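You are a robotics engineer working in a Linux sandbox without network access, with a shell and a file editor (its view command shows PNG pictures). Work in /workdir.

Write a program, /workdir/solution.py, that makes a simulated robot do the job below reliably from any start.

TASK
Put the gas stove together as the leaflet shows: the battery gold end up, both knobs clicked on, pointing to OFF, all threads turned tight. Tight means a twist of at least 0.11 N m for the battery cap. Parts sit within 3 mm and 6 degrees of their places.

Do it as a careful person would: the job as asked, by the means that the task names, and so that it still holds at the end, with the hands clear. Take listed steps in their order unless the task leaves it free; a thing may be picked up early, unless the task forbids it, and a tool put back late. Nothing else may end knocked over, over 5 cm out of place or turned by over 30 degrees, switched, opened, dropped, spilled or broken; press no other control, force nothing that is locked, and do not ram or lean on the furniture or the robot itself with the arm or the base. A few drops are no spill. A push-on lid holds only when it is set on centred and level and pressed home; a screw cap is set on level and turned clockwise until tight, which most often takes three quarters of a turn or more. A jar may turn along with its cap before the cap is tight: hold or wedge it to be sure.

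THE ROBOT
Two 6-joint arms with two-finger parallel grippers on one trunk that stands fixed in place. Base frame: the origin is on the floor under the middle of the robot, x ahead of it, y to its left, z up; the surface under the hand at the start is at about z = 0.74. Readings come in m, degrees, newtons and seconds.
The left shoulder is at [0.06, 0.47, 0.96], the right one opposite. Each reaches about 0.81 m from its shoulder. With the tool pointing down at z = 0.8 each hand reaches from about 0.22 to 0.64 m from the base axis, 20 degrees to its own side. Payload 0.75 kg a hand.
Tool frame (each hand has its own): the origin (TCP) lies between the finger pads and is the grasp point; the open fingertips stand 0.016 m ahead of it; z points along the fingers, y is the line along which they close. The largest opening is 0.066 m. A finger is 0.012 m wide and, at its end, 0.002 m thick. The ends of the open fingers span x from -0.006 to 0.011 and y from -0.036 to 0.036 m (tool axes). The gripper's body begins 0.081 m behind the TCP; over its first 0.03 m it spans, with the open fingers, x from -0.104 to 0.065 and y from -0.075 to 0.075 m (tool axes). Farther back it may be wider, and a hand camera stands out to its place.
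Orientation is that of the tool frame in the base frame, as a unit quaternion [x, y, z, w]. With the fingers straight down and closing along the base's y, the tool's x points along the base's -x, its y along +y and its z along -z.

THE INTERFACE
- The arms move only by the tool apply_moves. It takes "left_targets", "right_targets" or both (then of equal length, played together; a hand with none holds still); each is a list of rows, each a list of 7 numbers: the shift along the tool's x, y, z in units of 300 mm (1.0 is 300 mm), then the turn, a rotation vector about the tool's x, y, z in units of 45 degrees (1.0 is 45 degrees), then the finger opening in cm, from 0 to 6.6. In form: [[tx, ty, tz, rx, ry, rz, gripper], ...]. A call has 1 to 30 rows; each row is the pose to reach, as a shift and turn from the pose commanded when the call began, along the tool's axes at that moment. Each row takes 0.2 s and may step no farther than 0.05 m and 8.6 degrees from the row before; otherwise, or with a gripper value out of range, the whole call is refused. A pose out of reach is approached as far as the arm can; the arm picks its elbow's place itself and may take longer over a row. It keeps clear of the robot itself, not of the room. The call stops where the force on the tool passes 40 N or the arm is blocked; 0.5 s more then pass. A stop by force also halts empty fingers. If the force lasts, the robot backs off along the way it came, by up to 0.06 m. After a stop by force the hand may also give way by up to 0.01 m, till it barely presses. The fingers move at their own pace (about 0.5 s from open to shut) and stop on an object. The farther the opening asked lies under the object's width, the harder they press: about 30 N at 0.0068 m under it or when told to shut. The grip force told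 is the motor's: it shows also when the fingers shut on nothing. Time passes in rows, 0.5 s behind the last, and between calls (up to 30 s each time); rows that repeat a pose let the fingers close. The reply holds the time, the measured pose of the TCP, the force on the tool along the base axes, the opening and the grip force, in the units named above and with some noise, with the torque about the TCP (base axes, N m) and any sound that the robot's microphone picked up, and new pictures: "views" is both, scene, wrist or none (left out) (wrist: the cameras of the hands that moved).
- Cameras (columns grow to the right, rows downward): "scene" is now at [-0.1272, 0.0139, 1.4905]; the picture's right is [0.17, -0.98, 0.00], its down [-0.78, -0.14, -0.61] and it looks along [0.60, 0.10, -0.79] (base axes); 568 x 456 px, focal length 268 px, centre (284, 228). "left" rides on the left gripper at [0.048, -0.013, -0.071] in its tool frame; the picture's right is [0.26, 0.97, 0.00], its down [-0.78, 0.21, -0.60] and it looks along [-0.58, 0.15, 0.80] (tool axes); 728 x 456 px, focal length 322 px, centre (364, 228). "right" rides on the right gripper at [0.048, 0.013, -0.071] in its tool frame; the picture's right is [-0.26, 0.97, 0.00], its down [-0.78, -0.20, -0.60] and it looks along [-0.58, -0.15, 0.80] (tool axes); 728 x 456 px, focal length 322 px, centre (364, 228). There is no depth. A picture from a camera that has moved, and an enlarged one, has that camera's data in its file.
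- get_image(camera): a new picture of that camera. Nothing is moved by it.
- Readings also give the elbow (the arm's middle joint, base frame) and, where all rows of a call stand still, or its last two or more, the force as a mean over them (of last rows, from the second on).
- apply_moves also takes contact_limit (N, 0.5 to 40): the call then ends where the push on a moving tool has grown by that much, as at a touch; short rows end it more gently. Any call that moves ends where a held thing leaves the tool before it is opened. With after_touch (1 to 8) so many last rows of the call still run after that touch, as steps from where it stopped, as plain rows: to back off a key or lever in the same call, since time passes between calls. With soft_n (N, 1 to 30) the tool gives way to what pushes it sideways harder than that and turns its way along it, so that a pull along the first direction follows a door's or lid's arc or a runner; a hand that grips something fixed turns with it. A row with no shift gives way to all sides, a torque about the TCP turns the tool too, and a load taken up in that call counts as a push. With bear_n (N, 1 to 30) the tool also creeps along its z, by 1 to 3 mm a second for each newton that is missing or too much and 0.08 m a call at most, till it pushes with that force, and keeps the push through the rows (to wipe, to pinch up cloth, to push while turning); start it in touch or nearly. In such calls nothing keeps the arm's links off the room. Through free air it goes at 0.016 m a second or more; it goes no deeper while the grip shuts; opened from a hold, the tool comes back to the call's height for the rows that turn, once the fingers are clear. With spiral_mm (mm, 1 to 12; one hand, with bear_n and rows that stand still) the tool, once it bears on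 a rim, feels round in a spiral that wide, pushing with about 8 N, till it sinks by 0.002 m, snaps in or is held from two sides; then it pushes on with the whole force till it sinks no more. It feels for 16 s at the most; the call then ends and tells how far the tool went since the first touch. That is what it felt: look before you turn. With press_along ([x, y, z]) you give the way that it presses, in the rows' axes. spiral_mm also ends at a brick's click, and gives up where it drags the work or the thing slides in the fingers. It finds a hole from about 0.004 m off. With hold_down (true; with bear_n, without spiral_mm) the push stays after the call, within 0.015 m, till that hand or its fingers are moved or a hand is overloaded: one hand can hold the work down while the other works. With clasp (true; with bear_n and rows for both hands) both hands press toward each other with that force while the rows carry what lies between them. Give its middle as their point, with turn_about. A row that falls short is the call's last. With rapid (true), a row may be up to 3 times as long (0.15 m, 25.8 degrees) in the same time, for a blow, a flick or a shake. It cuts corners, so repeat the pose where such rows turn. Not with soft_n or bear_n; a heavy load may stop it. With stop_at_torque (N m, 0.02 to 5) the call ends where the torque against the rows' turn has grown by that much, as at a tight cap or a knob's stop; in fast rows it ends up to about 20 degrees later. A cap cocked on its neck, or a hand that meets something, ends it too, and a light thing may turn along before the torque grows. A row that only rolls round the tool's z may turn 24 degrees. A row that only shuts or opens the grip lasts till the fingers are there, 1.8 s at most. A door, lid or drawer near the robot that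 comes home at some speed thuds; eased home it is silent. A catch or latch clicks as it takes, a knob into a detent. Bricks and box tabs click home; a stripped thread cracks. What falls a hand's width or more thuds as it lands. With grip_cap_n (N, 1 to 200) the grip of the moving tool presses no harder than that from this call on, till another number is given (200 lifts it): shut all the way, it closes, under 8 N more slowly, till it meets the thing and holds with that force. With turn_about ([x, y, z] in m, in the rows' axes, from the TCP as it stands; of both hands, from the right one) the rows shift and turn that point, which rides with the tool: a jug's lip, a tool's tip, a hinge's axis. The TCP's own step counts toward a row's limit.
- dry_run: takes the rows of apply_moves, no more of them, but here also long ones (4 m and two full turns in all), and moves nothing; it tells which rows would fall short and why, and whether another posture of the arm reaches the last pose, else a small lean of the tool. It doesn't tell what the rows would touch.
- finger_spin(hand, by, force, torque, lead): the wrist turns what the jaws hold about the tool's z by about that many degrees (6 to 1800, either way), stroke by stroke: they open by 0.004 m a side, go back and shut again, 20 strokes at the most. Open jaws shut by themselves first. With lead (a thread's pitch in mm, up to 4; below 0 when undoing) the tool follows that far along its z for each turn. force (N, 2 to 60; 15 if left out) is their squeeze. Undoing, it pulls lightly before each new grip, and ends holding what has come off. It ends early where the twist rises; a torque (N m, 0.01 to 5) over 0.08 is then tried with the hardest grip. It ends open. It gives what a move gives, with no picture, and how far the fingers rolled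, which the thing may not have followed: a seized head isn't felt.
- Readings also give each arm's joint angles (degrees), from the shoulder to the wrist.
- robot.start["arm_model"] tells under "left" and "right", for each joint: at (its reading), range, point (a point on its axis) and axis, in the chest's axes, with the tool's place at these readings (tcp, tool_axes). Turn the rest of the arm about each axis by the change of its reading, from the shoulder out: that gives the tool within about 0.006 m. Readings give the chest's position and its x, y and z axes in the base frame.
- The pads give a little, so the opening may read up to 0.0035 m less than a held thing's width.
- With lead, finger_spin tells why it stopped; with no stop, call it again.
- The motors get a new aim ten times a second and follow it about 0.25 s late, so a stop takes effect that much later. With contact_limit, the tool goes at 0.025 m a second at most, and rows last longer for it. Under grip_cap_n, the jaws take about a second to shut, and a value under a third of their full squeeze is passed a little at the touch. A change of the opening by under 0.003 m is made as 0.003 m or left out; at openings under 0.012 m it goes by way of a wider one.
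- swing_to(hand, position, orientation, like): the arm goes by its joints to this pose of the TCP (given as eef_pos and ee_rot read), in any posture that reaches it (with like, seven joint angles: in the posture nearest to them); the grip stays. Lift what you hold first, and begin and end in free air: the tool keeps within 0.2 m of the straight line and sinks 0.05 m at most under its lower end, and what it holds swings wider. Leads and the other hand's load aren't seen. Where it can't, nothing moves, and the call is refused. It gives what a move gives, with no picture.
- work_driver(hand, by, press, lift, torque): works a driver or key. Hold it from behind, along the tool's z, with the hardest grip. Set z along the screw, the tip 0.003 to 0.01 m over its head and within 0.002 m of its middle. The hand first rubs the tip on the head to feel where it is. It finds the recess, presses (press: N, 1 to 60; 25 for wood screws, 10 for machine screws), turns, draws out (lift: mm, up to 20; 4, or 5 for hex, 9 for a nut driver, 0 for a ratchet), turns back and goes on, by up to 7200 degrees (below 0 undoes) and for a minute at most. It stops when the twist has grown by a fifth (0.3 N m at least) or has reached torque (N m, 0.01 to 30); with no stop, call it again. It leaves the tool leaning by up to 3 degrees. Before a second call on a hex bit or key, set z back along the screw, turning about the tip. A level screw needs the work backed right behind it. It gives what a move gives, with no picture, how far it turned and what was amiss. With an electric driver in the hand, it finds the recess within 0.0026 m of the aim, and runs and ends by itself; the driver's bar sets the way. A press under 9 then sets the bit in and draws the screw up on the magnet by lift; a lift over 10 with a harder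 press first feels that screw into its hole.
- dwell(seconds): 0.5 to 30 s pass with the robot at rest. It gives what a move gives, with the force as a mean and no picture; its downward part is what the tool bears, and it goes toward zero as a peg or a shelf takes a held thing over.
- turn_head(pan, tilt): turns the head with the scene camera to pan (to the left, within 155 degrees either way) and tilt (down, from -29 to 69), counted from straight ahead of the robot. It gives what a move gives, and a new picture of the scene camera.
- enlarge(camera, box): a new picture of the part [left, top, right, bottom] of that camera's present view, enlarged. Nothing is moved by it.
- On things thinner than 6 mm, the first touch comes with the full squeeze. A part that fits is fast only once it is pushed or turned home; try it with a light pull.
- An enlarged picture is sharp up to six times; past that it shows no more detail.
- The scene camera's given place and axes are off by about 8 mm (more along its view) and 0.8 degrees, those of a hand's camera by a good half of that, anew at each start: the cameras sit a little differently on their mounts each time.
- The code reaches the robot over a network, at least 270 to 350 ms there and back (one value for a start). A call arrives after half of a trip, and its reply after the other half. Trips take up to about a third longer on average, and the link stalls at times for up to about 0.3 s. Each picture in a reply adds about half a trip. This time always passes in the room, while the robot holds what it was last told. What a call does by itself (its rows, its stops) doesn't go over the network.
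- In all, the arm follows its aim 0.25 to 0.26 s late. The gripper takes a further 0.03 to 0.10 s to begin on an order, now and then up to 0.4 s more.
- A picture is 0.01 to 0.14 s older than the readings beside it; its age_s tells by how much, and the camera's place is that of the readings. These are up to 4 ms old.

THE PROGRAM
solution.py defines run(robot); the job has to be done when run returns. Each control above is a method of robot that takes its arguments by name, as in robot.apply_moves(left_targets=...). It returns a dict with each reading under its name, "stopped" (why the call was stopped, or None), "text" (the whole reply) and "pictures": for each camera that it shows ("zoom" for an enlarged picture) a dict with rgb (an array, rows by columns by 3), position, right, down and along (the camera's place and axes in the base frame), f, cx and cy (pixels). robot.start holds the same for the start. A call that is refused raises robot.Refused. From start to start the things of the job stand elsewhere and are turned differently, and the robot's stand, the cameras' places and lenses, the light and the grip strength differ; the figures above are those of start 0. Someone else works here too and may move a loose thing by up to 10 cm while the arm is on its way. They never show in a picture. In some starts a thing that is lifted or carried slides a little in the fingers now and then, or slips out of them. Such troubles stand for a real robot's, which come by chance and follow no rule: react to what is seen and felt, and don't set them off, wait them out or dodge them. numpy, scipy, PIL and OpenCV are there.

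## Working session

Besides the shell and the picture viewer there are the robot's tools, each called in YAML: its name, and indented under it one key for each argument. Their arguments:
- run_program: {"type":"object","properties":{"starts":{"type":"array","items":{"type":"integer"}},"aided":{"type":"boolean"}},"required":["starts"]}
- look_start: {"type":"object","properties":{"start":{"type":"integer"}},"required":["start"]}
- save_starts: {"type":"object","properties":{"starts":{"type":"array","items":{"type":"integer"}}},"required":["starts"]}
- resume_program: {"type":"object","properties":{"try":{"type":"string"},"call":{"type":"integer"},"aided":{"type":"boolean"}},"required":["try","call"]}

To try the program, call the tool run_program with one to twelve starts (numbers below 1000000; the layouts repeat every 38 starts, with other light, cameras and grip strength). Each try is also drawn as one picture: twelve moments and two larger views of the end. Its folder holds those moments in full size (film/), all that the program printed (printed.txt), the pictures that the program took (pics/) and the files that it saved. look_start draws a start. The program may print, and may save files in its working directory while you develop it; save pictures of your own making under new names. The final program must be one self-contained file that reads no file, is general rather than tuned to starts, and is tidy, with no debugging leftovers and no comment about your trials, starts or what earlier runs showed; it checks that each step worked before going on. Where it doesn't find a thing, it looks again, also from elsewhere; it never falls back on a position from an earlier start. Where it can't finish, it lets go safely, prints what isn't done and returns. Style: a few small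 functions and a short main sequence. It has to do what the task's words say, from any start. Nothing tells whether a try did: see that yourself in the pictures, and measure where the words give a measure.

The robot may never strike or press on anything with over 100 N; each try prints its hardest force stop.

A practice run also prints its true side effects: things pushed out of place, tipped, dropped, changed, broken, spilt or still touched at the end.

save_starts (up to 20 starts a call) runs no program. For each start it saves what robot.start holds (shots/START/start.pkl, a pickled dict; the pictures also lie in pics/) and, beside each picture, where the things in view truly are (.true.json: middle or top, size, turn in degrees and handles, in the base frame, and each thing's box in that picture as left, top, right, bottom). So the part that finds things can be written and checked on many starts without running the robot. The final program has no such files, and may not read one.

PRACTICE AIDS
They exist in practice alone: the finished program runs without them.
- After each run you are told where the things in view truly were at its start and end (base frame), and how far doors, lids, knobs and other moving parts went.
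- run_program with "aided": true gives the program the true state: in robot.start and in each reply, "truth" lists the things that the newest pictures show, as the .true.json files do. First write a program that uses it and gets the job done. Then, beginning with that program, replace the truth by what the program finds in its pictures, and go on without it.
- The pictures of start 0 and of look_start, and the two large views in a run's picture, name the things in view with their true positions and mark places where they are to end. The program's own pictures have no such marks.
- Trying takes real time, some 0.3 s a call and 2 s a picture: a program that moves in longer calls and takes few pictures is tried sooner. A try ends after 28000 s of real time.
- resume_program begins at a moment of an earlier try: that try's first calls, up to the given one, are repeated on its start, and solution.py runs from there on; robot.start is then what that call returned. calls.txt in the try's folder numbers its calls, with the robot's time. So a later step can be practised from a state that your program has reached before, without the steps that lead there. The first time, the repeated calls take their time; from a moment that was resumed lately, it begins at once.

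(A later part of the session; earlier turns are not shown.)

```bash
cd /workdir; cat src/5_bench.py src/4_arm.py
```

```text
# ---------------------------------------------------------------- the bench

class Part:
    def __init__(self, name, pose):
        self.name, self.kind, self.pose, self.fitted = name, KINDS[name], pose, False


def on_hob(T):
    return shift(T[0, 3], T[1, 3], HOB) @ turn("z", heading(T))


def gripping(hold, tilt):
    """The tool's pose in the frame of the part that it holds."""
    half, t = (hold.high - hold.low) / 2, np.radians(tilt)
    back = np.clip((half - 0.005 * abs(np.sin(t))) / abs(np.cos(t)), 0.001, 0.008)
    return (turn("z", hold.angle) @ tool((hold.along, hold.across, hold.low + half), 0, tilt)
            @ shift(-0.0039 + 0.076 * back, 0, back - 0.016))


def outward(grip):
    """The way in which the hand leaves a part, in the part's frame: along its axis unless it is held from the side."""
    return -grip[:3, 2] if abs(grip[2, 2]) < 0.4 else np.array([0, 0, -np.sign(grip[2, 2])])


def depth_of(grip, shape):
    """How far the fingers have to go that way to be clear of the part."""
    return (shape.edges[:, :3] @ outward(grip)).max() - (carry(grip, finger(0, 1, [0])) @ outward(grip)).min()


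def viewing(grip, shape):
    """The pose from which the hand looks at a part before it takes it and after it has let go."""
    away = 0.02 + shape.radius / 4
    return shift(*away * outward(grip)) @ grip @ shift(z=-away)


Plan = namedtuple("Plan", "arm hold tilt grip source target direct")


class Bench:
    """The arms, the stove and the parts, as far as they are known."""

    def __init__(self, robot):
        self.robot, self.parts, self.failures = robot, [], []
        self.arms = [Arm(robot, side) for side in SIDE]
        self.overview, self.stove = robot.start["pictures"]["scene"], None
        self.eye = None                 # the head camera's pose, as it is to the stove

    def find_stove(self):
        """Finds the stove with the head camera, and sets the arms and all cameras right by it."""
        for arm in self.arms:
            arm.move(parked(arm.side))
        for tilt in (None, 52, 45, 60):
            if tilt:
                self.overview = self.robot.turn_head(pan=0, tilt=tilt)["pictures"]["scene"]
            view = table_view(self.robot, self.overview, camera_pose(self.overview))
            seen, _, _, holes = locate_stove(view, shift(0.5, 0, HOB), 0.4)
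            if holes >= 6:
                break
        else:
            raise Trouble("the stove is not in sight")
        self.stove = on_hob(seen)
        for arm, burners in zip(self.arms, (BURNERS, BURNERS[::-1])):
            self.survey(arm, carry(self.stove, np.pad(burners, ((0, 0), (0, 1)))))
        self.eye = self.stove @ inv(seen) @ view.pose

    def survey(self, arm, burners):
        """Looks at the near and the far burner from several sides to learn how the arm and its camera are off."""
        for far, back, up, swing, tilt in ((0, 0.12, 0.17, 0, 0), (0, 0.10, 0.11, 50, 0), (0, 0.10, 0.11, -50, 0),
                                           (0, 0.11, 0.05, 0, 40), (0, 0.07, 0.20, 20, -15), (0, 0.10, 0.07, -25, 15),
                                           (0, 0.08, 0.08, 25, 5), (1, 0.16, 0.10, 0, 25), (1, 0.10, 0.06, 15, 42),
                                           (1, 0.12, 0.07, -25, 35)):
            burner = burners[far]
            azimuth = bearing(arm.side, burner) + swing
            arm.move(tool(burner + carry(turn("z", azimuth), (-back, 0, up)), azimuth, tilt), rest=1)
            if not arm.fingertips:
                sight_fingers(arm, arm.look(with_fingers=True))
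                self.stove = calibrate(self.arms, self.stove)
            if sight_stove(arm, self.stove):
                self.stove = calibrate(self.arms, self.stove)
        arm.move(shift(z=0.1) @ arm.pose, parked(arm.side))
        note(arm.side, len(arm.sightings), arm.offsets, arm.mount_error[:3] * 1e3, np.degrees(arm.mount_error[3:]), self.stove[:3, 3] * 1e3)

    def missing(self):
        names = [part.name for part in self.parts]
        return [name for name in KINDS if names.count(name) < sum(name == step for step, _ in STEPS)]

    def ground(self):
        """Spots on the hob and on the table round it, 3 mm apart."""
        x, y = grid(np.arange(-0.32, 0.48, 0.003), np.arange(-0.645, 0.65, 0.003)).T
        hob = (abs(x) < 0.135) & (abs(y) < 0.25)
        spots = carry(self.stove, np.c_[x, y, np.where(hob, 0, TABLE - HOB)])
        return spots[(hob | (x < 0.1) | (abs(y + 0.03) > 0.27)) & (spots[:, 0] > 0.19)]

    def take_stock(self, view, reach):
        """Adds the missing parts that the view shows upright on the table."""
        view.hide(grid((0.16, 0.182), (-0.6, 0.6), [0.83]))
        view.hide(carry(self.stove, grid((-0.135, 0.135), (-0.25, 0.25), (-0.06, 0))))
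        spots = self.ground()
        spots = spots[(spots[:, 2] < HOB - 0.01) & view.shows(spots + [0, 0, 0.02]) & (norm(spots - view.pose[:3, 3], axis=1) < reach)]
        found = [(seen, name) for name in self.missing() for seen in search(view, KINDS[name], spots) if seen.share > 0.6]
        for seen, name in sorted(found, key=lambda entry: -entry[0].evidence):
            if name in self.missing() and all(apart(seen.pose, part.pose) > 0.7 * (KINDS[name].shape.radius + part.kind.shape.radius)
                                              for part in self.parts):
                self.parts.append(Part(name, upright(seen.pose)))
                note("found", name, seen.share, seen.evidence, seen.pose[:3, 3] * 1e3)

    def seat(self, name, place):
        return self.stove @ shift(*place, KINDS[name].seat) @ turn("z", 45 * (KINDS[name].shape is SUPPORT))

    def head_view(self, point=None):
        """The head camera's enlarged picture of the point, or of the whole table, with both arms out of the way."""
        for arm in self.arms:
            self.park(arm)
        if point is None:
            return table_view(self.robot, self.overview, self.eye)
        u, v = View(self.overview, self.eye).pixel(point)
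        return View(self.robot.enlarge(camera="scene", box=[u - 47, v - 38, u + 47, v + 38])["pictures"]["zoom"], self.eye)

    def overlook(self):
        """The picture of the whole table. If it shows that the stove has been pushed, the stove is followed."""
        view = self.head_view()
        stove, _, share = fit(view, lambda eye: STOVE_EDGES, self.stove, [0.005, 0.005, 0, 0, 0, 0.02], (10, 6, 3, 2, 2))
        note("stove", share, (stove - self.stove)[:3, 3] * 1e3, heading(stove) - heading(self.stove))
        if share > 0.4 and norm(carry(stove - self.stove, HOLES), axis=1).max() > 0.0012:
            for part in self.parts:
                part.pose = stove @ inv(self.stove) @ part.pose if part.fitted else part.pose
            self.stove = on_hob(stove)
        return view

    def hand_view(self, point, shape):
        """The nearer hand's picture of a place, from as low as is safe."""
        arm = min(self.arms, key=lambda arm: norm(shoulder(arm.side) - point))
        azimuth = bearing(arm.side, point)
        for up in np.arange(0.04 + 1.3 * shape.radius + shape.height / 2, 0.3, 0.015):
            goal = eased(arm.side, tool(point + carry(turn("z", azimuth), (-0.2 * up, 0, up)), azimuth))
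            if self.clearance(carry(goal, hand_points(OPEN))) > 0.035:
                break
        arm.grip = OPEN
        self.travel(arm, goal)
        return arm.look()

    def trace(self, part, place, before):
        """Seeks a part after a mishap, however it lies: where the table looks changed since before, and where it was."""
        head = self.overlook()
        kind, shape, ground, seat = part.kind, part.kind.shape, self.ground(), self.seat(part.name, place)
        spots = np.vstack([ground + [0, 0, z] for z in np.arange(min(shape.radius - shape.height / 2, 0), 0.04, 0.012)])
        spots = spots[spots[:, 2] < HOB + 0.04 - shape.radius / 4][::1 + shape.wide]
        leads = [seen for near in head.changes(before, spots + [0, 0, shape.height / 2])
                 for seen in likeliest(kind, search(head, kind, spots[near], fallen=True), head)]
        note("leads", [(shape.bounds(s.pose)[0] * 1e3, round(lean(s.pose)), round(float(s.share), 2), round(s.evidence)) for s in leads])
        twins = [other.pose for other in self.parts if other is not part and other.kind.paint[0] == kind.paint[0]
                 and (other.name == part.name or not other.fitted)]
        found = list(leads)
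        for pose in [seen.pose for seen in leads] + [part.pose]:
            middle = shape.bounds(pose)[0]
            view = self.hand_view(middle - [0, 0, shape.height / 2], shape)
            close = (search(view, kind, spots[norm(spots[:, :2] - middle[:2], axis=1) < 0.035], fallen=True)
                     + search(view, kind, ground[norm(ground[:, :2] - middle[:2], axis=1) < 0.035])
                     + [match(view, kind, pose, 0.006, 0.0075, 0.15)])
            if apart(pose, seat) < 0.035:
                close.append(match(view, kind, seat, 0.006, 0.003, 0.1, kind.sunk, np.arange(24) * kind.period / 24))
            found += likeliest(kind, [seen for seen in close if all(apart(seen.pose, twin) > 0.015 for twin in twins)], view, head)
            note("trace", part.name, middle * 1e3, [(shape.bounds(s.pose)[0] * 1e3, round(lean(s.pose)), round(float(s.share), 2), round(s.evidence)) for s in found[len(leads):][-1:]])
            keep(view, part.name, spots[norm(spots[:, :2] - middle[:2], axis=1) < 0.035], seat)
        found = [seen for seen in found if seen.share > 0.55]
        if found:
            part.pose = steadied(max(found, key=evidence).pose)
            note("  at", shape.bounds(part.pose)[0] * 1e3, lean(part.pose))
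        else:
            self.parts.remove(part)

    def find(self, name, seat):
        """The loose part of this name that lies best for the seat, if any; one that is missing is sought first."""
        if name in self.missing():
            self.take_stock(self.head_view(), 2.0)
        for angle, arm in itertools.product((-65, -30, 10), self.arms):
            if name in self.missing():
                azimuth = angle * SIDE[arm.side]
                self.travel(arm, tool(carry(shift(*shoulder(arm.side)) @ turn("z", azimuth), (0.27, 0, 0.02)), azimuth, -12))
                self.take_stock(arm.look(), 0.5)
        side = np.sign(seat[1, 3] - self.stove[1, 3])
        return max((part for part in self.parts if part.name == name and not part.fitted), default=None,
                   key=lambda part: side * part.pose[1, 3] + (part.pose[2, 3] > TABLE + 0.02 or lean(part.pose) > 3))

    def clearance(self, points, *spared):
        """The least distance (over the last but one axis) of the points from all but the things at the spared places."""
        x, y, z = np.moveaxis(carry(inv(self.stove), points), -1, 0)
        gaps = [z + HOB - TABLE, np.maximum(points[..., 0] - 0.18, points[..., 2] - 0.83), 0.65 - y,
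                np.maximum.reduce([abs(x) - 0.135, abs(y) - 0.25, z]),
                np.maximum.reduce([0.18 + 0.3 * z - x, abs(y + 0.03) - 0.26, z - 0.2])]
        fixtures = [(WELL, 0.017, 0.012), ((0.1, -0.26), 0.02, -0.02)]
        fixtures += [(place, 0.01, 0.02) for place in BURNERS] + [(place, 0.003, 0.013) for place in STEMS]
        things = [(carry(self.stove, (*place, 0)), radius, HOB + height, False) for place, radius, height in fixtures]
        things += [(*part.kind.shape.bounds(part.pose), part.kind.shape is DRIP and lean(part.pose) < 3) for part in self.parts]
        for middle, radius, top, dish in things:
            if all(norm(middle[:2] - other[:2]) > 0.012 for other in spared):
                beside = np.hypot(points[..., 0] - middle[0], points[..., 1] - middle[1]) - radius
                gaps.append(np.maximum(abs(beside) - 0.003 if dish else beside, points[..., 2] - top))
        return np.minimum.reduce(gaps).min(-1)

    def stance(self, arm, part, grip, opening, pose, sweep):
        """The cost of the best way to hold the part at this pose, and the pose spun accordingly."""
        shape, period = part.kind.shape, part.kind.period
        first = 0 if period or lean(pose) > 3 else bearing(arm.side, pose[:3, 3]) - facing(pose @ grip)
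        frames = pose @ np.array([turn("z", first + angle) for angle in range(0, 360, period or 15)])
        tools = frames @ grip
        frames = frames[(tools[:, 2, 2] < -0.48) & (norm(tools[:, :3, 3] - HAND * tools[:, :3, 2] - shoulder(arm.side), axis=1) < 0.596)]
        if not len(frames):
            return np.inf, pose
        grips = [turn("z", -sweep) @ grip, turn("z", sweep) @ grip, shift(*0.03 * outward(grip)) @ grip, viewing(grip, shape)]
        points = np.vstack([carry(T, hand_points(opening)) for T in grips[1 - bool(sweep):2] + grips[3:]])
        room = self.clearance(carry_all(frames, points), shape.bounds(pose)[0], shape.bounds(part.pose)[0])
        costs = [(roll(arm.side, T) / 120) ** 2 + ((180 - lean(T)) / 40) ** 2 for T in frames @ grip] + 300 * np.maximum(0.012 - room, 0)
        best = np.inf, pose
        for k in np.argsort(costs):
            if room[k] > 0.002 and costs[k] < best[0]:
                cost = costs[k] + max(strain(arm.side, frames[k] @ T) for T in grips)
                best = min(best, (cost, frames[k]), key=lambda entry: entry[0])
        return best

    def halts(self, part):
        """Poses on the hob and on the table in which the part can be put down on its way, or turned up if it has fallen."""
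        shape, period = part.kind.shape, part.kind.period
        spots = [(x, y, 0) for x, y in grid((-0.09, -0.03), np.arange(-0.18, 0.19, 0.06))
                 if x - shape.radius > -0.132 and abs(y) + shape.radius < 0.245]
        spots += [(x, y, TABLE - HOB) for x, y in grid([-0.205], np.arange(-0.24, 0.25, 0.06)) if shape.radius < 0.04]
        spots += [(x, y, TABLE - HOB) for x, y in grid((-0.12, 0), (-0.45, -0.37, 0.37, 0.45))]
        dishes = [other.pose for other in self.parts if other.kind.shape is DRIP and other is not part]
        spots = [self.stove @ shift(*spot) for spot in spots]
        spin = np.degrees(np.arctan2(part.pose[2, 1], -part.pose[2, 0])) * bool(period)
        ways = [shape.resting(azimuth, tip, spin * bool(tip)) for tip in (0, 90, 180) if tip < lean(part.pose) + 35
                for azimuth in range(0, 360 if tip == 90 else period or 1, 60 if period == 360 else 45)]
        return [spot @ way for spot in spots if all(apart(spot, dish) > 0.066 for dish in dishes) for way in ways
                if self.clearance(carry(shift(z=0.012) @ spot @ way, shape.edges[:, :3]), shape.bounds(part.pose)[0]) > 0.0115]

    def route(self, part, seat):
        """The first carry of the easiest way to the seat: straight there, or by way of halts and new holds."""
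        choices = [(arm, hold, tilt) for arm in self.arms for hold in part.kind.holds for tilt in hold.tilts]
        extra = [hold.cost + 0.8 * (hold.across * SIDE[arm.side] > 0.01) + 1.5 * self.failures.count((part.name, arm, hold, tilt))
                 for arm, hold, tilt in choices]
        grips = [gripping(hold, tilt) for _, hold, tilt in choices]

        def stances(pose, sweep=0):
            return [self.stance(arm, part, grip, hold.opening, pose, sweep) for (arm, hold, _), grip in zip(choices, grips)]

        table = [stances(part.pose), stances(seat, 20 * (part.kind.shape is LID))]
        if min(take[0] + put[0] + more for take, put, more in zip(*table, extra)) > 5:
            table += [stances(halt) for halt in self.halts(part)]
        costs = np.array([[cost for cost, _ in row] for row in table])
        places = np.array([row[0][1][:2, 3] for row in table])
        legs = np.array([(row + costs + extra).min(1) for row in costs]) + norm(places[:, None] - places, axis=2)
        onward = np.where(np.arange(len(table)) == 1, 0, np.inf)
        for _ in range(4):
            onward[2:] = 3 + (legs + onward).min(1)[2:]
        stop = (legs[0] + onward).argmin()
        if legs[0, stop] + onward[stop] == np.inf:
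            raise Trouble("no hand can get at it")
        k = (costs[0] + costs[stop] + extra).argmin()
        note("plan", part.name, choices[k][0].side, "direct" if stop == 1 else "relay", round(legs[0, stop] + onward[stop], 1), choices[k][1][:3], choices[k][2], table[0][k][1][:3, 3] * 1e3, round(lean(table[0][k][1])), table[stop][k][1][:3, 3] * 1e3, round(lean(table[stop][k][1])))
        return Plan(*choices[k], grips[k], table[0][k][1], table[stop][k][1], stop == 1)

    def park(self, arm):
        if apart(arm.pose, parked(arm.side)) > 0.03 or arm.pose[2, 3] < 1.1:
            self.glide(arm, parked(arm.side))

    def travel(self, arm, goal, part=None):
        self.park(self.arms[self.arms[0] is arm])
        self.glide(arm, goal, part)

    def course(self, arm, goal):
        """Poses on the way to the goal: round the leaflet, and turning the way that the wrist allows."""
        corners = [arm.pose, goal]
        for k, end in enumerate([arm.pose, goal]):
            x, y, _ = carry(inv(self.stove), end[:3, 3])
            if x > 0.08 and abs(y) > 0.25 and apart(arm.pose, goal) > 0.15:
                corners.insert(1 if k == 0 else -1, shift(0.05 - x) @ end)
        path = [arm.pose]
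        for A, B in zip(corners, corners[1:]):
            swing = roll(arm.side, B) + bearing(arm.side, B[:3, 3]) - roll(arm.side, A) - bearing(arm.side, A[:3, 3])
            unswung = shift(*B[:3, 3]) @ turn("z", -swing) @ shift(*-B[:3, 3]) @ B
            steps = between(A, unswung, min(0.025, max(apart(A, B), 0.001) * 10 / max(abs(swing), 1)), 7)
            path += [shift(*T[:3, 3]) @ turn("z", swing * (k + 1) / len(steps)) @ shift(*-T[:3, 3]) @ T
                     for k, T in enumerate(steps)]
        return path

    def glide(self, arm, goal, part=None):
        """Up, across and down to the goal. A part is carried low over what lies under it, so that it cannot fall far."""
        path, points, spared = self.course(arm, goal), hand_points(OPEN), []
        floor = np.array([T[2, 3] for T in path])
        if part:
            edges = part.kind.shape.edges
            points = np.vstack([hand_points(arm.width), carry(arm.held, edges[::1 + len(edges) // 120, :3])])
            spared, floor = [part.kind.shape.bounds(part.pose)[0]], np.r_[floor[0] + 0.02, np.full(len(path) - 2, floor.min()), floor[-1]]
        rises = np.arange(0, 0.25, 0.005)
        cloud = carry_all([eased(arm.side, shift(z=z - T[2, 3]) @ T) for T, z in zip(path, floor)], points)
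        room = np.array([self.clearance(cloud + [0, 0, rise + 0.004 * bool(part)], *spared) for rise in rises])
        aloft = self.clearance(cloud + np.maximum(HOB + 0.09 - cloud[..., 2:].min(1, keepdims=True), 0) * [0, 0, 1], *spared)
        tight = room < np.minimum(0.018, aloft - 0.002)
        heights = floor + ((rises + 0.005)[:, None] * tight).max(0)
        if part:
            heights = grey_closing(maximum_filter1d(heights, 3, mode="nearest"), 4, mode="nearest")
        else:
            heights = np.maximum(floor, min(max(heights[tight.any(0)], default=0), 1.0))
        arm.move(*[shift(z=z - T[2, 3]) @ T for T, z in zip(path, heights)], goal)
        if arm.adrift:
            arm.anchor()


# ---------------------------------------------------------------- arms

FRICTION = np.array([0.21, 0.7, 0.35, 0.12, 0.03, 0.25])     # degrees by which a moving joint trails its aim


class Arm:
    """One arm, driven in true poses: its joint offsets, sag and friction are made up for."""

    def __init__(self, robot, side):
        self.robot, self.side = robot, side
        self.offsets, self.mount_error, self.trail = np.zeros((3, 6))
        self.grip, self.droop, self.sightings, self.fingertips = OPEN, np.zeros(3), [], None
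        self.held = None                # the pose of the part in the fingers, in the tool's frame
        self.snapped = False
        self.take(robot.start)
        self.mount = inv(self.read) @ camera_pose(robot.start["pictures"][side])
        self.anchor()

    def take(self, reply):
        self.reply = reply
        self.read = shift(*reply[self.side + "_eef_pos"])
        self.read[:3, :3] = Rotation.from_quat(reply[self.side + "_ee_rot"]).as_matrix()
        self.joints = inverse(self.side, self.read)
        self.width = reply[self.side + "_width"]
        self.force = np.array(reply[self.side + "_wrist_force"])
        self.torque = reply[self.side + "_wrist_torque"][2]
        self.snapped |= "snap" in reply["text"].partition("heard:")[2]

    @property
    def pose(self):
        return forward(self.side, self.joints + self.offsets)

    def sag(self, q):
        reach = forward(self.side, q) @ [0, 0, -0.1, 1]
        return np.array([0, 2.3 * norm(reach[:2] - shoulder(self.side)[:2]), 0.6, 0, 0.1, 0])

    def anchor(self):
        """An absolute command to stay, after which the arm's aim is known again."""
        self.aim, self.wanted = forward(self.side, self.joints - self.sag(self.joints)), self.joints
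        try:
            self.take(self.robot.swing_to(hand=self.side, position=self.aim[:3, 3].tolist(),
                                          orientation=Rotation.from_matrix(self.aim[:3, :3]).as_quat().tolist()))
            self.adrift = False
        except self.robot.Refused:
            self.adrift = True

    def send(self, aims, **options):
        """Plays the aims, 30 at a time."""
        for first in range(0, len(aims), 30):
            steps = [untwist(inv(self.aim) @ aim) for aim in aims[first:first + 30]]
            rows = [[*map(float, s[:3] / 0.3), *map(float, np.degrees(s[3:]) / 45), 100 * self.grip] for s in steps]
            self.take(self.robot.apply_moves(**{self.side + "_targets": rows}, **options))
            self.aim = aims[first:first + 30][-1]
            if self.reply["stopped"]:
                note("STOPPED", self.reply["stopped"])
                self.aim, self.wanted = self.read, self.joints
                raise Trouble(self.reply["stopped"])
            if "out of reach" in self.reply["text"]:
                note("OUT OF REACH", self.reply["text"][-200:])
                self.anchor()
                raise Trouble("a pose was out of reach")

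    def move(self, *goals, step=0.035, angle=7.0, rest=0, learn=0.0, **options):
        """Straight from goal to goal; the share learn of the miss at the end is made up for from then on."""
        aims, pose = [self.aim], shift(*self.droop) @ forward(self.side, self.wanted + self.offsets)
        for goal in goals:
            for pose in [eased(self.side, T) for T in between(pose, goal, step, angle)]:
                q = inverse(self.side, shift(*-self.droop) @ pose) - self.offsets
                self.trail, self.wanted = np.clip(self.trail + 4 * (q - self.wanted), -FRICTION, FRICTION), q
                aims += between(aims[-1], forward(self.side, q - self.sag(q) + self.trail), 0.048, 8.4)
        self.send(aims[1:] + aims[-1:] * rest, **options)
        self.droop = np.clip(self.droop + learn * (self.pose - pose)[:3, 3], -0.012, 0.012)

    def settle(self, goal, within=0.001, tries=4):
        """Goes to a goal close by and mends the miss."""
        for _ in range(tries):
            self.move(goal, step=0.008, angle=3, learn=0.6)
            if norm((self.pose - goal)[:3, 3] * [1, 1, 0.5]) < within:
                break
        note("  settle", _ + 1, (self.pose - goal)[:3, 3] * 1e3)

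    def set_grip(self, width, **options):
        self.grip = max(width, 0.0)
        self.send([self.aim] * 3, **options)

    def look(self, with_fingers=False):
        picture = self.robot.get_image(camera=self.side)["pictures"][self.side]
        view = View(picture, self.pose @ self.mount @ twist(self.mount_error))
        for side in () if with_fingers else (1, -1):
            knuckle = grid((-0.022, 0.027), side * (self.width / 2 + np.array([0, 0.038])), (-0.05, -0.037))
            for points in finger(self.width, side, (-0.0005, 0.055)), knuckle:
                view.hide(carry(self.pose, points))
        return view


def parked(side):
    return tool((0.30, 0.47 * SIDE[side], 1.13))


def sight_fingers(arm, view):
    """Measures where the camera sits from the open fingers in its picture."""
    edges = np.vstack([finger_edges(1), finger_edges(-1)])
    nominal = view.pose @ inv(arm.mount)
    fits = [fit(view, lambda eye: edges, nominal @ shift(*offset), [0.005] * 3 + [0.003] * 3, (20, 10, 5, 3, 2))
            for offset in grid((-0.005, 0, 0.005), (-0.003, 0.003), (-0.006, 0, 0.006))]
    pose, _, share = max(fits, key=lambda result: result[2])
    note("fingers", arm.side, share, untwist(inv(nominal) @ pose)[:3] * 1e3)
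    if share > 0.6:
        arm.fingertips = list(carry(inv(view.pose) @ pose, (0.004, 0, 0.016)))


def sight_stove(arm, stove):
    view = arm.look()
    pose, information, share, holes = locate_stove(view, stove, 0.055)
    note("  hob", holes, share, (pose - stove)[:3, 3] * 1e3)
    trusted = holes >= 3 or holes >= 1 and share > 0.45
    if trusted:
        about_tool = inv(pose) @ arm.pose
        play = [untwist(about_tool @ twist(v) @ inv(about_tool)) for v in np.diag([0.0005] * 3 + [0.0015] * 3)]
        whiten = inv(np.linalg.cholesky(inv(information) + np.transpose(play) @ play))
        arm.sightings.append((arm.joints, inv(view.pose) @ pose, whiten))
    return trusted


def calibrate(arms, stove):
    """Joint offsets, camera mounts and the stove's place that explain what the hands' cameras saw."""
    def unpack(x):
        for k, arm in enumerate(arms):
            arm.offsets, arm.mount_error = x[12 * k:12 * k + 6], x[12 * k + 6:12 * k + 12]
        return shift(x[-3], x[-2], HOB) @ turn("z", x[-1])

    def misfit(x):
        placed, out = unpack(x), [(x - mean) / spread]
        for arm in arms:
            mount = arm.mount @ twist(arm.mount_error)
            if arm.fingertips:
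                out.append((carry(mount, arm.fingertips) - (0.004, 0, 0.016)) / 0.0005)
            for q, seen, whiten in arm.sightings:
                out.append(whiten @ untwist(inv(forward(arm.side, q + arm.offsets) @ mount @ seen) @ placed))
        return np.concatenate(out)

    spread = np.r_[np.tile([1, 1, 1, 2, 2, 3] + [0.005] * 3 + [0.005] * 3, len(arms)), 0.02, 0.02, 1]
    mean = np.r_[np.zeros(12 * len(arms)), stove[:2, 3], heading(stove)]
    start = np.r_[np.concatenate([np.r_[arm.offsets, arm.mount_error] for arm in arms]), mean[-3:]]
    return unpack(least_squares(misfit, start, x_scale=spread, loss="soft_l1", max_nfev=15).x)
```

```bash
cd /workdir; cat src/1_geometry.py src/2_shapes.py
```

```text
"""Puts the gas stove together in the order of its leaflet."""
import itertools
from collections import namedtuple
from operator import attrgetter

import cv2
import numpy as np
from scipy.ndimage import grey_closing, maximum_filter1d
from scipy.optimize import least_squares
from scipy.spatial.transform import Rotation

inv, norm = np.linalg.inv, np.linalg.norm
SIDE = {"left": 1, "right": -1}
TABLE, HOB = 0.74, 0.81          # heights of the table and of the stove's top plate
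OPEN = 0.066                     # the fingers' widest opening
PITCH, TIGHT = 0.002, 0.25       # the battery cap's thread, and the twist read (with friction) when it is tight
ZOOM = 3                         # enlargement of the head camera's view of the table


class Trouble(Exception):
    """A step did not work out."""


# ---------------------------------------------------------------- poses (4 x 4 matrices; metres and degrees)

def turn(axis, degrees):
    c, s = np.cos(np.radians(degrees)), np.sin(np.radians(degrees))
    i, j = {"x": (1, 2), "y": (2, 0), "z": (0, 1)}[axis]
    T = np.eye(4)
    T[i, i], T[i, j], T[j, i], T[j, j] = c, -s, s, c
    return T


def shift(x=0.0, y=0.0, z=0.0):
    T = np.eye(4)
    T[:3, 3] = x, y, z
    return T


def twist(v):
    T = shift(*v[:3])
    T[:3, :3] = Rotation.from_rotvec(v[3:]).as_matrix()
    return T


def untwist(T):
    return np.r_[T[:3, 3], Rotation.from_matrix(T[:3, :3]).as_rotvec()]


def carry(T, points):
    return np.asarray(points) @ T[:3, :3].T + T[:3, 3]


def carry_all(poses, points):
    poses = np.asarray(poses)
    return points @ poses[:, :3, :3].transpose(0, 2, 1) + poses[:, None, :3, 3]


def wrap(degrees, period=360):
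    return (degrees + period / 2) % period - period / 2


def heading(T):
    return np.degrees(np.arctan2(T[1, 0] - T[0, 1], T[0, 0] + T[1, 1]))


def lean(T):
    return np.degrees(np.arccos(np.clip(T[2, 2], -1, 1)))


def upright(T):
    return shift(*T[:3, 3]) @ turn("z", heading(T))


def steadied(T):
    """A measured pose, set upright unless it clearly leans."""
    return T if lean(T) > 3 else upright(T)


def apart(A, B):
    return norm(A[:2, 3] - B[:2, 3])


def tool(point, azimuth=0.0, tilt=0.0):
    """Fingers down, tipped forward by tilt towards the azimuth, closing level."""
    return shift(*point) @ turn("z", azimuth) @ turn("y", 180 - tilt)


def between(A, B, step, angle):
    """Poses on the straight way from A to B, at most step and angle apart."""
    spin = untwist(inv(A) @ B)[3:]
    n = int(max(norm(B[:3, 3] - A[:3, 3]) / step, np.degrees(norm(spin)) / angle)) + 1
    return [shift(*(B[:3, 3] - A[:3, 3]) * k / n) @ A @ twist(np.r_[0, 0, 0, spin * k / n])
            for k in range(1, n + 1)]


def grid(*axes):
    return np.array(list(itertools.product(*axes)), float)


# ---------------------------------------------------------------- kinematics

UPPER, FORE, HAND = (0.05955, 0.0, 0.3), 0.3, 0.1997


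def shoulder(side):
    return np.array([0.06, 0.47 * SIDE[side], 0.96])


def bearing(side, point):
    way = np.asarray(point)[:2] - shoulder(side)[:2]
    return np.degrees(np.arctan2(way[1], way[0]))


def facing(T):
    """The azimuth of a tool pose."""
    return np.degrees(np.arctan2(-T[0, 1], T[1, 1]))


def roll(side, T):
    """How far the tool is turned away from the arm's own direction."""
    return wrap(facing(T) - bearing(side, T[:3, 3]))


def forward(side, q):
    return (shift(*shoulder(side)) @ turn("z", q[0]) @ turn("y", q[1]) @ shift(*UPPER) @ turn("y", q[2])
            @ shift(z=FORE) @ turn("z", q[3]) @ turn("y", q[4]) @ turn("z", q[5]) @ shift(z=HAND))


def inverse(side, T):
    """Joint angles (elbow up) for a tool pose; the arm is stretched if the pose is too far."""
    w = T[:3, 3] - HAND * T[:3, 2] - shoulder(side)
    upper, crook = norm(UPPER), np.arctan2(UPPER[0], UPPER[2])
    bend = np.arccos(np.clip((w @ w - upper ** 2 - FORE ** 2) / (2 * upper * FORE), -1, 0.965))
    lift = np.arctan2(norm(w[:2]), w[2]) - np.arctan2(FORE * np.sin(bend), upper + FORE * np.cos(bend))
    q = np.degrees([np.arctan2(w[1], w[0]), lift - crook, bend + crook])
    R = (turn("z", q[0]) @ turn("y", q[1] + q[2])).T @ T
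    wrist = np.arctan2(R[1, 2], R[0, 2]), np.arccos(np.clip(R[2, 2], -1, 1)), np.arctan2(R[2, 1], -R[2, 0])
    return np.r_[q, np.degrees(wrist)]


def strain(side, T):
    """How hard the pose is on the arm: 0 if it is easy, infinite if it is out of reach or the wrist would flip."""
    reach = norm(T[:3, 3] - HAND * T[:3, 2] - shoulder(side))
    _, lift, _, swivel, pitch, spin = inverse(side, T)
    if reach > 0.596 or lift > 68 or abs(swivel) > 80 or not 14 < pitch < 120 or abs(spin) > 165:
        return np.inf
    return 40 * max(reach - 0.56, 0) + max(25 - pitch, 0) / 10


def eased(side, T):
    """The pose, drawn in until it is within reach and tipped until the wrist is bent neither too little nor too much."""
    for _ in range(60):
        waist, _, _, swivel, pitch, _ = inverse(side, T)
        plane = shift(*T[:3, 3]) @ turn("z", waist)
        if norm(T[:3, 3] - HAND * T[:3, 2] - shoulder(side)) > 0.597:
            T = plane @ shift(-0.002) @ inv(plane) @ T
        elif not 13 < pitch < 122 or abs(swivel) > 81:
            T = plane @ turn("y", 1 if pitch < 122 else -1) @ inv(plane) @ T
        else:
            break
    return T


# ---------------------------------------------------------------- shapes

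def circle(x, y, z, r, n=24, sign=0):
    """Edge samples: point, tangent, and 1 if the outside is known to be the brighter side."""
    a = (np.arange(n) + 0.5) * 2 * np.pi / n
    c, s, o = np.cos(a), np.sin(a), np.ones(n)
    return np.stack([x + r * c, y + r * s, z * o, -s, c, 0 * o, sign * o], 1)


def line(a, b, n):
    a, b = np.array(a, float), np.array(b, float)
    points = a + (b - a) * (np.arange(n)[:, None] + 0.5) / n
    return np.hstack([points, np.tile([*(b - a) / norm(b - a), 0], (n, 1))])


def moved(T, edges):
    return np.hstack([carry(T, edges[:, :3]), edges[:, 3:6] @ T[:3, :3].T, edges[:, 6:]])


class Shape:
    """A solid made of turned profiles (x, y, [(r, z), ...]) and boxes (heading, low corner, high corner), in mm."""

    def __init__(self, profiles, boxes=()):
        self.profiles = [(np.array([x, y]) / 1000, np.array(corners) / 1000) for x, y, corners in profiles]
        self.boxes = [(turn("z", angle), np.array(low) / 1000, np.array(high) / 1000) for angle, low, high in boxes]
        self.sections, edges = [], []
        for centre, corners in self.profiles:
            section = cv2.fillPoly(np.zeros((400, 400), np.uint8), [np.int32(corners * 4000 + 0.5)], 1)
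            self.sections.append(cv2.erode(section, np.ones((3, 3))))
            edges += [circle(*centre, z, r, int(8 + 1200 * r)) for r, z in corners if r > 0]
        for frame, low, high in self.boxes:
            for a in itertools.product(*zip(low, high)):
                for k in np.flatnonzero((a == low) & (high - low > 0.007)):
                    ends = carry(frame, [a, np.where(np.arange(3) == k, high, a)])
                    edges.append(line(*ends, int(400 * (high - low)[k]) + 1))
        self.edges = np.vstack(edges)
        self.radius, self.height = norm(self.edges[:, :2], axis=1).max(), self.edges[:, 2].max()
        self.wide = bool(self.radius > 0.05)

    def holds(self, points):
        inside = np.zeros(points.shape[:-1], bool)
        for (centre, _), section in zip(self.profiles, self.sections):
            r, z = norm(points[..., :2] - centre, axis=-1), points[..., 2]
            inside |= (section[tuple(np.clip(np.int32(np.array([z, r]) * 4000 + 0.5), 0, 399))] > 0) & (z > 0)
        for frame, low, high in self.boxes:
            local = points @ frame[:3, :3]
            inside |= ((local > low + 0.0003) & (local < high - 0.0003)).all(-1)
        return inside

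    def outline(self, eye, floor=-1.0):
        """The edges that are seen from the eye; the last column marks those against the background."""
        edges = [self.edges]
        for centre, corners in self.profiles:
            way = eye[:2] - centre
            for (r, low), (above, high) in zip(corners, np.roll(corners, -1, 0)):
                for side in (1, -1) * int(r == above and high > low + 0.003):
                    a = np.arctan2(way[1], way[0]) + side * np.arccos(min(r / norm(way), 1))
                    x, y = centre + r * np.array([np.cos(a), np.sin(a)])
                    edges.append(line((x, y, low), (x, y, high), int(400 * (high - low)) + 1))
        edges = np.vstack(edges)
        edges = edges[edges[:, 2] >= floor]
        ray = (eye - edges[:, :3]) / norm(eye - edges[:, :3], axis=1, keepdims=True)
        steps = np.geomspace(0.001, 1.6 * self.radius + self.height, 22)[:, None, None]
        seen = ~self.holds(edges[:, :3] + steps * ray).any(0)
        edges, ray = edges[seen], ray[seen]
        return np.column_stack([edges, ~self.holds(edges[:, :3] - steps * ray).any(0)])

    def resting(self, azimuth=0.0, tip=0.0, spin=0.0):
        """The pose at which it rests on the origin, spun about its axis and then tipped towards the azimuth."""
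        T = turn("z", azimuth) @ turn("y", tip) @ turn("z", spin)
        return shift(*-T[:2, 2] * self.height / 2, -carry(T, self.edges[:, :3])[:, 2].min()) @ T

    def bounds(self, T):
        """The middle, the radius and the top of an upright cylinder round it at the pose T."""
        middle, up, half = T[:3, 3] + T[:3, 2] * self.height / 2, abs(T[2, 2]), self.height / 2
        out = np.sqrt(max(1 - up ** 2, 0))
        return middle, min(self.radius + out * half, np.hypot(self.radius, half)), middle[2] + up * half + out * self.radius


def turned(*corners):
    return Shape([(0, 0, corners)])


def base_shape(r, recess):
    return turned((10.6, 0), (r, 0), (r, 24), (recess + 1.5, 24), (recess, 22.3), (recess, 17.2), (10.6, 17))


def flame_shape(r, spigot):
    return turned((12.5, 0), (spigot, 0), (spigot, 6.3), (r, 6.3), (r, 15.2), (r - 2, 17.5), (14, 17.5), (12.5, 16))


def cap_shape(r):
    return turned((0, 0), (11.9, 0), (11.9, 6.5), (r, 6.5), (r, 13.7), (r - 2, 16), (0, 16))


NECK_WALL = (13.5, 0), (16.45, 0), (16.45, 9), (15.45, 10), (14.2, 10), (13.5, 9.3)
NECK, LOADED_NECK = turned(*NECK_WALL), Shape([(0, 0, NECK_WALL), (0, 0, [(0, 0), (12.9, 0), (12.9, 18), (12, 19), (0, 19)])])
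JET = turned((0, 0), (33, 0), (33, 2.3), (31, 4.2), (10, 4.2), (10, 18.2), (7.8, 20.3), (2.3, 20.3), (2.3, 10), (0, 10))
BASES = base_shape(28.8, 21.8), base_shape(23.4, 17.3)
FLAMES = flame_shape(36, 21.2), flame_shape(27.8, 16.7)
CAPS = cap_shape(21.8), cap_shape(17.2)
BATTERY = turned((0, 0), (12, 0), (12.9, 1), (12.9, 33), (12.9, 48), (12, 49), (3.3, 49), (3.3, 50), (0, 50))
LID = turned((0, 21), (17, 21), (17, 0), (20.25, 0), (20.25, 22.3), (18.8, 24), (0, 24))
DRIP = turned((34.2, 0.3), (66, 0.7), (66, 15.6), (63.2, 15.6), (63, 3), (34.2, 2.5))
KNOB = Shape([(0, 0, [(0, 0), (18, 0), (18, 13), (16.3, 15.3), (0, 15.3)])],
             [(0, (-16.3, -5.5, 15), (16.3, 5.5, 27)), (0, (4, -1.55, 27), (16, 1.55, 27.6))])
SUPPORT = Shape([(0, 0, [(79.5, 17), (84.5, 17), (84.5, 23), (79.5, 23)])]
                + [(x, y, [(0, 0), (3, 0), (3, 17), (0, 17)]) for x, y in ((82, 0), (0, 82), (-82, 0), (0, -82))],
                [(a, (r, -2.5, low), (86.7, 2.5, high)) for a in (0, 90, 180, 270)
                 for r, low, high in ((77.3, 23, 52), (30.3, 52, 63.7))])

# Where and how the fingers take a part, in its own frame: the direction of the hand, the place along and across it,
# the lowest and highest level gripped, the width there, the opening to come with, how much worse than the best hold
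# it is, and the tilts that the hand may have.
TILTS = (-45, -30, -15, 0, 10, 20, 30, 38, 45, 52, 60)
SIDEWAYS, FROM_BELOW = (-90, 75, 90, 105), (-135, -120, 120, 135, 150, 180)
Hold = namedtuple("Hold", "angle along across low high width opening cost tilts", defaults=[0, TILTS])
# paint: a colour and the radius and height at which it shows; period: the turn after which a part looks the same.
# Heights over the hob: where the part meets its seat, how far the hand lowers it, and where it sits in the end.
# onto: the shape that it goes onto, and that one's height over the hob; sunk: how much of it is hidden in the seat.
Kind = namedtuple("Kind", "shape paint period holds entry rest seat onto sunk", defaults=[None, 0])


def holds_across(width, low, high, *below):
    """Holds across a round part: from above, from the side and, at the levels given for that, from below."""
    hold, middle = Hold(0, 0, 0, low, high, width, min(width + 0.02, OPEN)), (low + high) / 2
    return ([hold, hold._replace(low=middle - 0.012, high=middle + 0.012, tilts=SIDEWAYS)]
            + [hold._replace(low=low, high=high, tilts=FROM_BELOW) for low, high in below])


DRIP_HOLDS = [Hold(0, 0, across, 0.0055, 0.016, 0.003, 0.023) for across in (0.0645, -0.0645)]
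SUPPORT_HOLDS = ([Hold(0, along, 0, 0.051, 0.064, 0.005, 0.025, cost) for along, cost in ((-0.042, 0), (0.042, 0.5), (-0.07, 2))]
                 + [Hold(45, 0, across, 0.009, 0.023, 0.005, 0.025, 5) for across in (0.082, -0.082)])
FLAME_HOLDS = ([Hold(0, 0, across, 0.007, 0.017, 0.025, 0.036, 0, TILTS[1:7]) for across in (0.023, -0.023)]
               + [Hold(0, 0, 0, 0, 0.0055, 0.0424, 0.062, 0, FROM_BELOW)])
KNOB_HOLDS = ([Hold(angle, 0, 0, 0.0165, 0.027, 0.0106, 0.026) for angle in (0, 180)]
              + [hold._replace(angle=angle, cost=2, tilts=tilts) for angle in range(0, 360, 45) for hold, tilts in
                 zip(holds_across(0.0356, 0.004, 0.014, (0.002, 0.012)), ((-45, 0, 20, 45), (-90, 90), (-135, 135)))])
KINDS = {
    "battery": Kind(BATTERY, ("brass", 0.008, 0.049), 0, holds_across(0.026, 0.032, 0.048),
                    0.012, -0.016, -0.03, (NECK, 0), 0.042),
    "battery cap": Kind(LID, ("red", 0.012, 0.024), 0, holds_across(0.041, 0.008, 0.022, (0, 0.014)),
                        0.014, 0.004, 0, (LOADED_NECK, 0)),
    "drip ring": Kind(DRIP, ("grey", 0.045, 0.003), 0, DRIP_HOLDS, 0.004, 0, 0, (JET, 0)),
    "large base": Kind(BASES[0], ("grey", 0.026, 0.024), 0, holds_across(0.0576, 0.01, 0.024, (0, 0.014)),
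                       0.02, 0.004, 0.004, (JET, 0)),
    "small base": Kind(BASES[1], ("grey", 0.021, 0.024), 0, holds_across(0.0468, 0.01, 0.024, (0, 0.014)),
                       0.02, 0.004, 0.004, (JET, 0)),
    "large flame ring": Kind(FLAMES[0], ("brass", 0.024, 0.0175), 0, FLAME_HOLDS, 0.0278, 0.0212, 0.0212, None, 0.0066),
    "small flame ring": Kind(FLAMES[1], ("brass", 0.02, 0.0175), 0, holds_across(0.056, 0.005, 0.016, (0.0065, 0.0145)),
                             0.0278, 0.0212, 0.0212, (BASES[1], 0.004), 0.0066),
    "large burner cap": Kind(CAPS[0], ("black", 0.012, 0.016), 0, holds_across(0.044, 0.0075, 0.015, (0.0065, 0.013)),
                             0.0387, 0.032, 0.032, (FLAMES[0], 0.0212), 0.0067),
    "small burner cap": Kind(CAPS[1], ("black", 0.01, 0.016), 0, holds_across(0.035, 0.0075, 0.015, (0.0065, 0.013)),
                             0.0387, 0.032, 0.032, (FLAMES[1], 0.0212), 0.0067),
    "pan support": Kind(SUPPORT, ("black", 0.082, 0.021), 90, SUPPORT_HOLDS, 0, -0.007, -0.007, None, 0.007),
    "knob": Kind(KNOB, ("black", 0.012, 0.015), 360, KNOB_HOLDS, 0.013, 0.0015, 0),
}

# The stove, from the middle of its top: x away from the robot, y to the left.
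WELL, BURNERS, STEMS = (0.07, 0), [(0.025, 0.135), (0.025, -0.135)], [(-0.1002, 0.0617), (-0.1002, -0.0617)]
HOLES = np.array([(x + i, y + j, 0) for x, y in BURNERS for i, j in grid((0.058, -0.058), (0.058, -0.058))])
STOVE_EDGES = np.vstack([circle(*hole, 0.00433, 16, 1) for hole in HOLES]
                        + [circle(x + 0.021, y, 0, 0.0026, 8) for x, y in STEMS]
                        + [line((0.135, y, 0), (-0.135, y, 0), 24) for y in (0.25, -0.25)]
                        + [line((0.135, 0.25, 0), (0.135, -0.25, 0), 40)])
STOVE_EDGES = np.pad(STOVE_EDGES, ((0, 0), (0, 1)))
STEPS = ([("battery", WELL), ("battery cap", WELL)] + [("drip ring", place) for place in BURNERS]
         + [(f"{size} {name}", place) for name in ("base", "flame ring", "burner cap")
            for size, place in zip(("large", "small"), BURNERS)]
         + [("pan support", place) for place in BURNERS] + [("knob", place) for place in STEMS])


def placed(shape, point, eye):
    """The outline of a shape that stands at the point."""
    return moved(shift(*point), shape.outline(eye - point))


def bare_hob(eye):
    return np.vstack([STOVE_EDGES] + [placed(shape, (*place, 0), eye) for shape, place in zip((NECK, JET, JET), (WELL, *BURNERS))])


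def finger(width, side, backs):
    """Corners of a finger's cross sections at these distances behind its tip, in the tool's frame."""
    return np.array([(x, side * (width / 2 + y), 0.016 - back) for back in backs
                     for x in (-0.001 - 0.356 * back, 0.0088 + 0.204 * back) for y in (0, 0.0021 + 0.425 * back)])


def finger_edges(side):
    tip, base = finger(OPEN, side, [0]), finger(OPEN, side, [0.04])
    return np.vstack([line(tip[3], base[3], 20), line(tip[0], base[0] + [0, side * 0.0039, 0], 20),
                      line(tip[0], tip[2], 8)])


HAND_BODY = np.vstack([grid((-0.035, 0, 0.035), np.linspace(-0.075, 0.075, 7), [-0.081]),
                       grid((-0.104, -0.07, 0.065), (-0.025, 0, 0.025), [-0.081]),
                       grid([0.062], (-0.025, 0, 0.025), [-0.062]),
                       grid((-0.1, 0.06), (-0.05, 0.05), (-0.13, -0.2))])


def hand_points(width):
    return np.vstack([HAND_BODY] + [finger(width, side, np.arange(0.007, 0.08, 0.014)) for side in (1, -1)])
```

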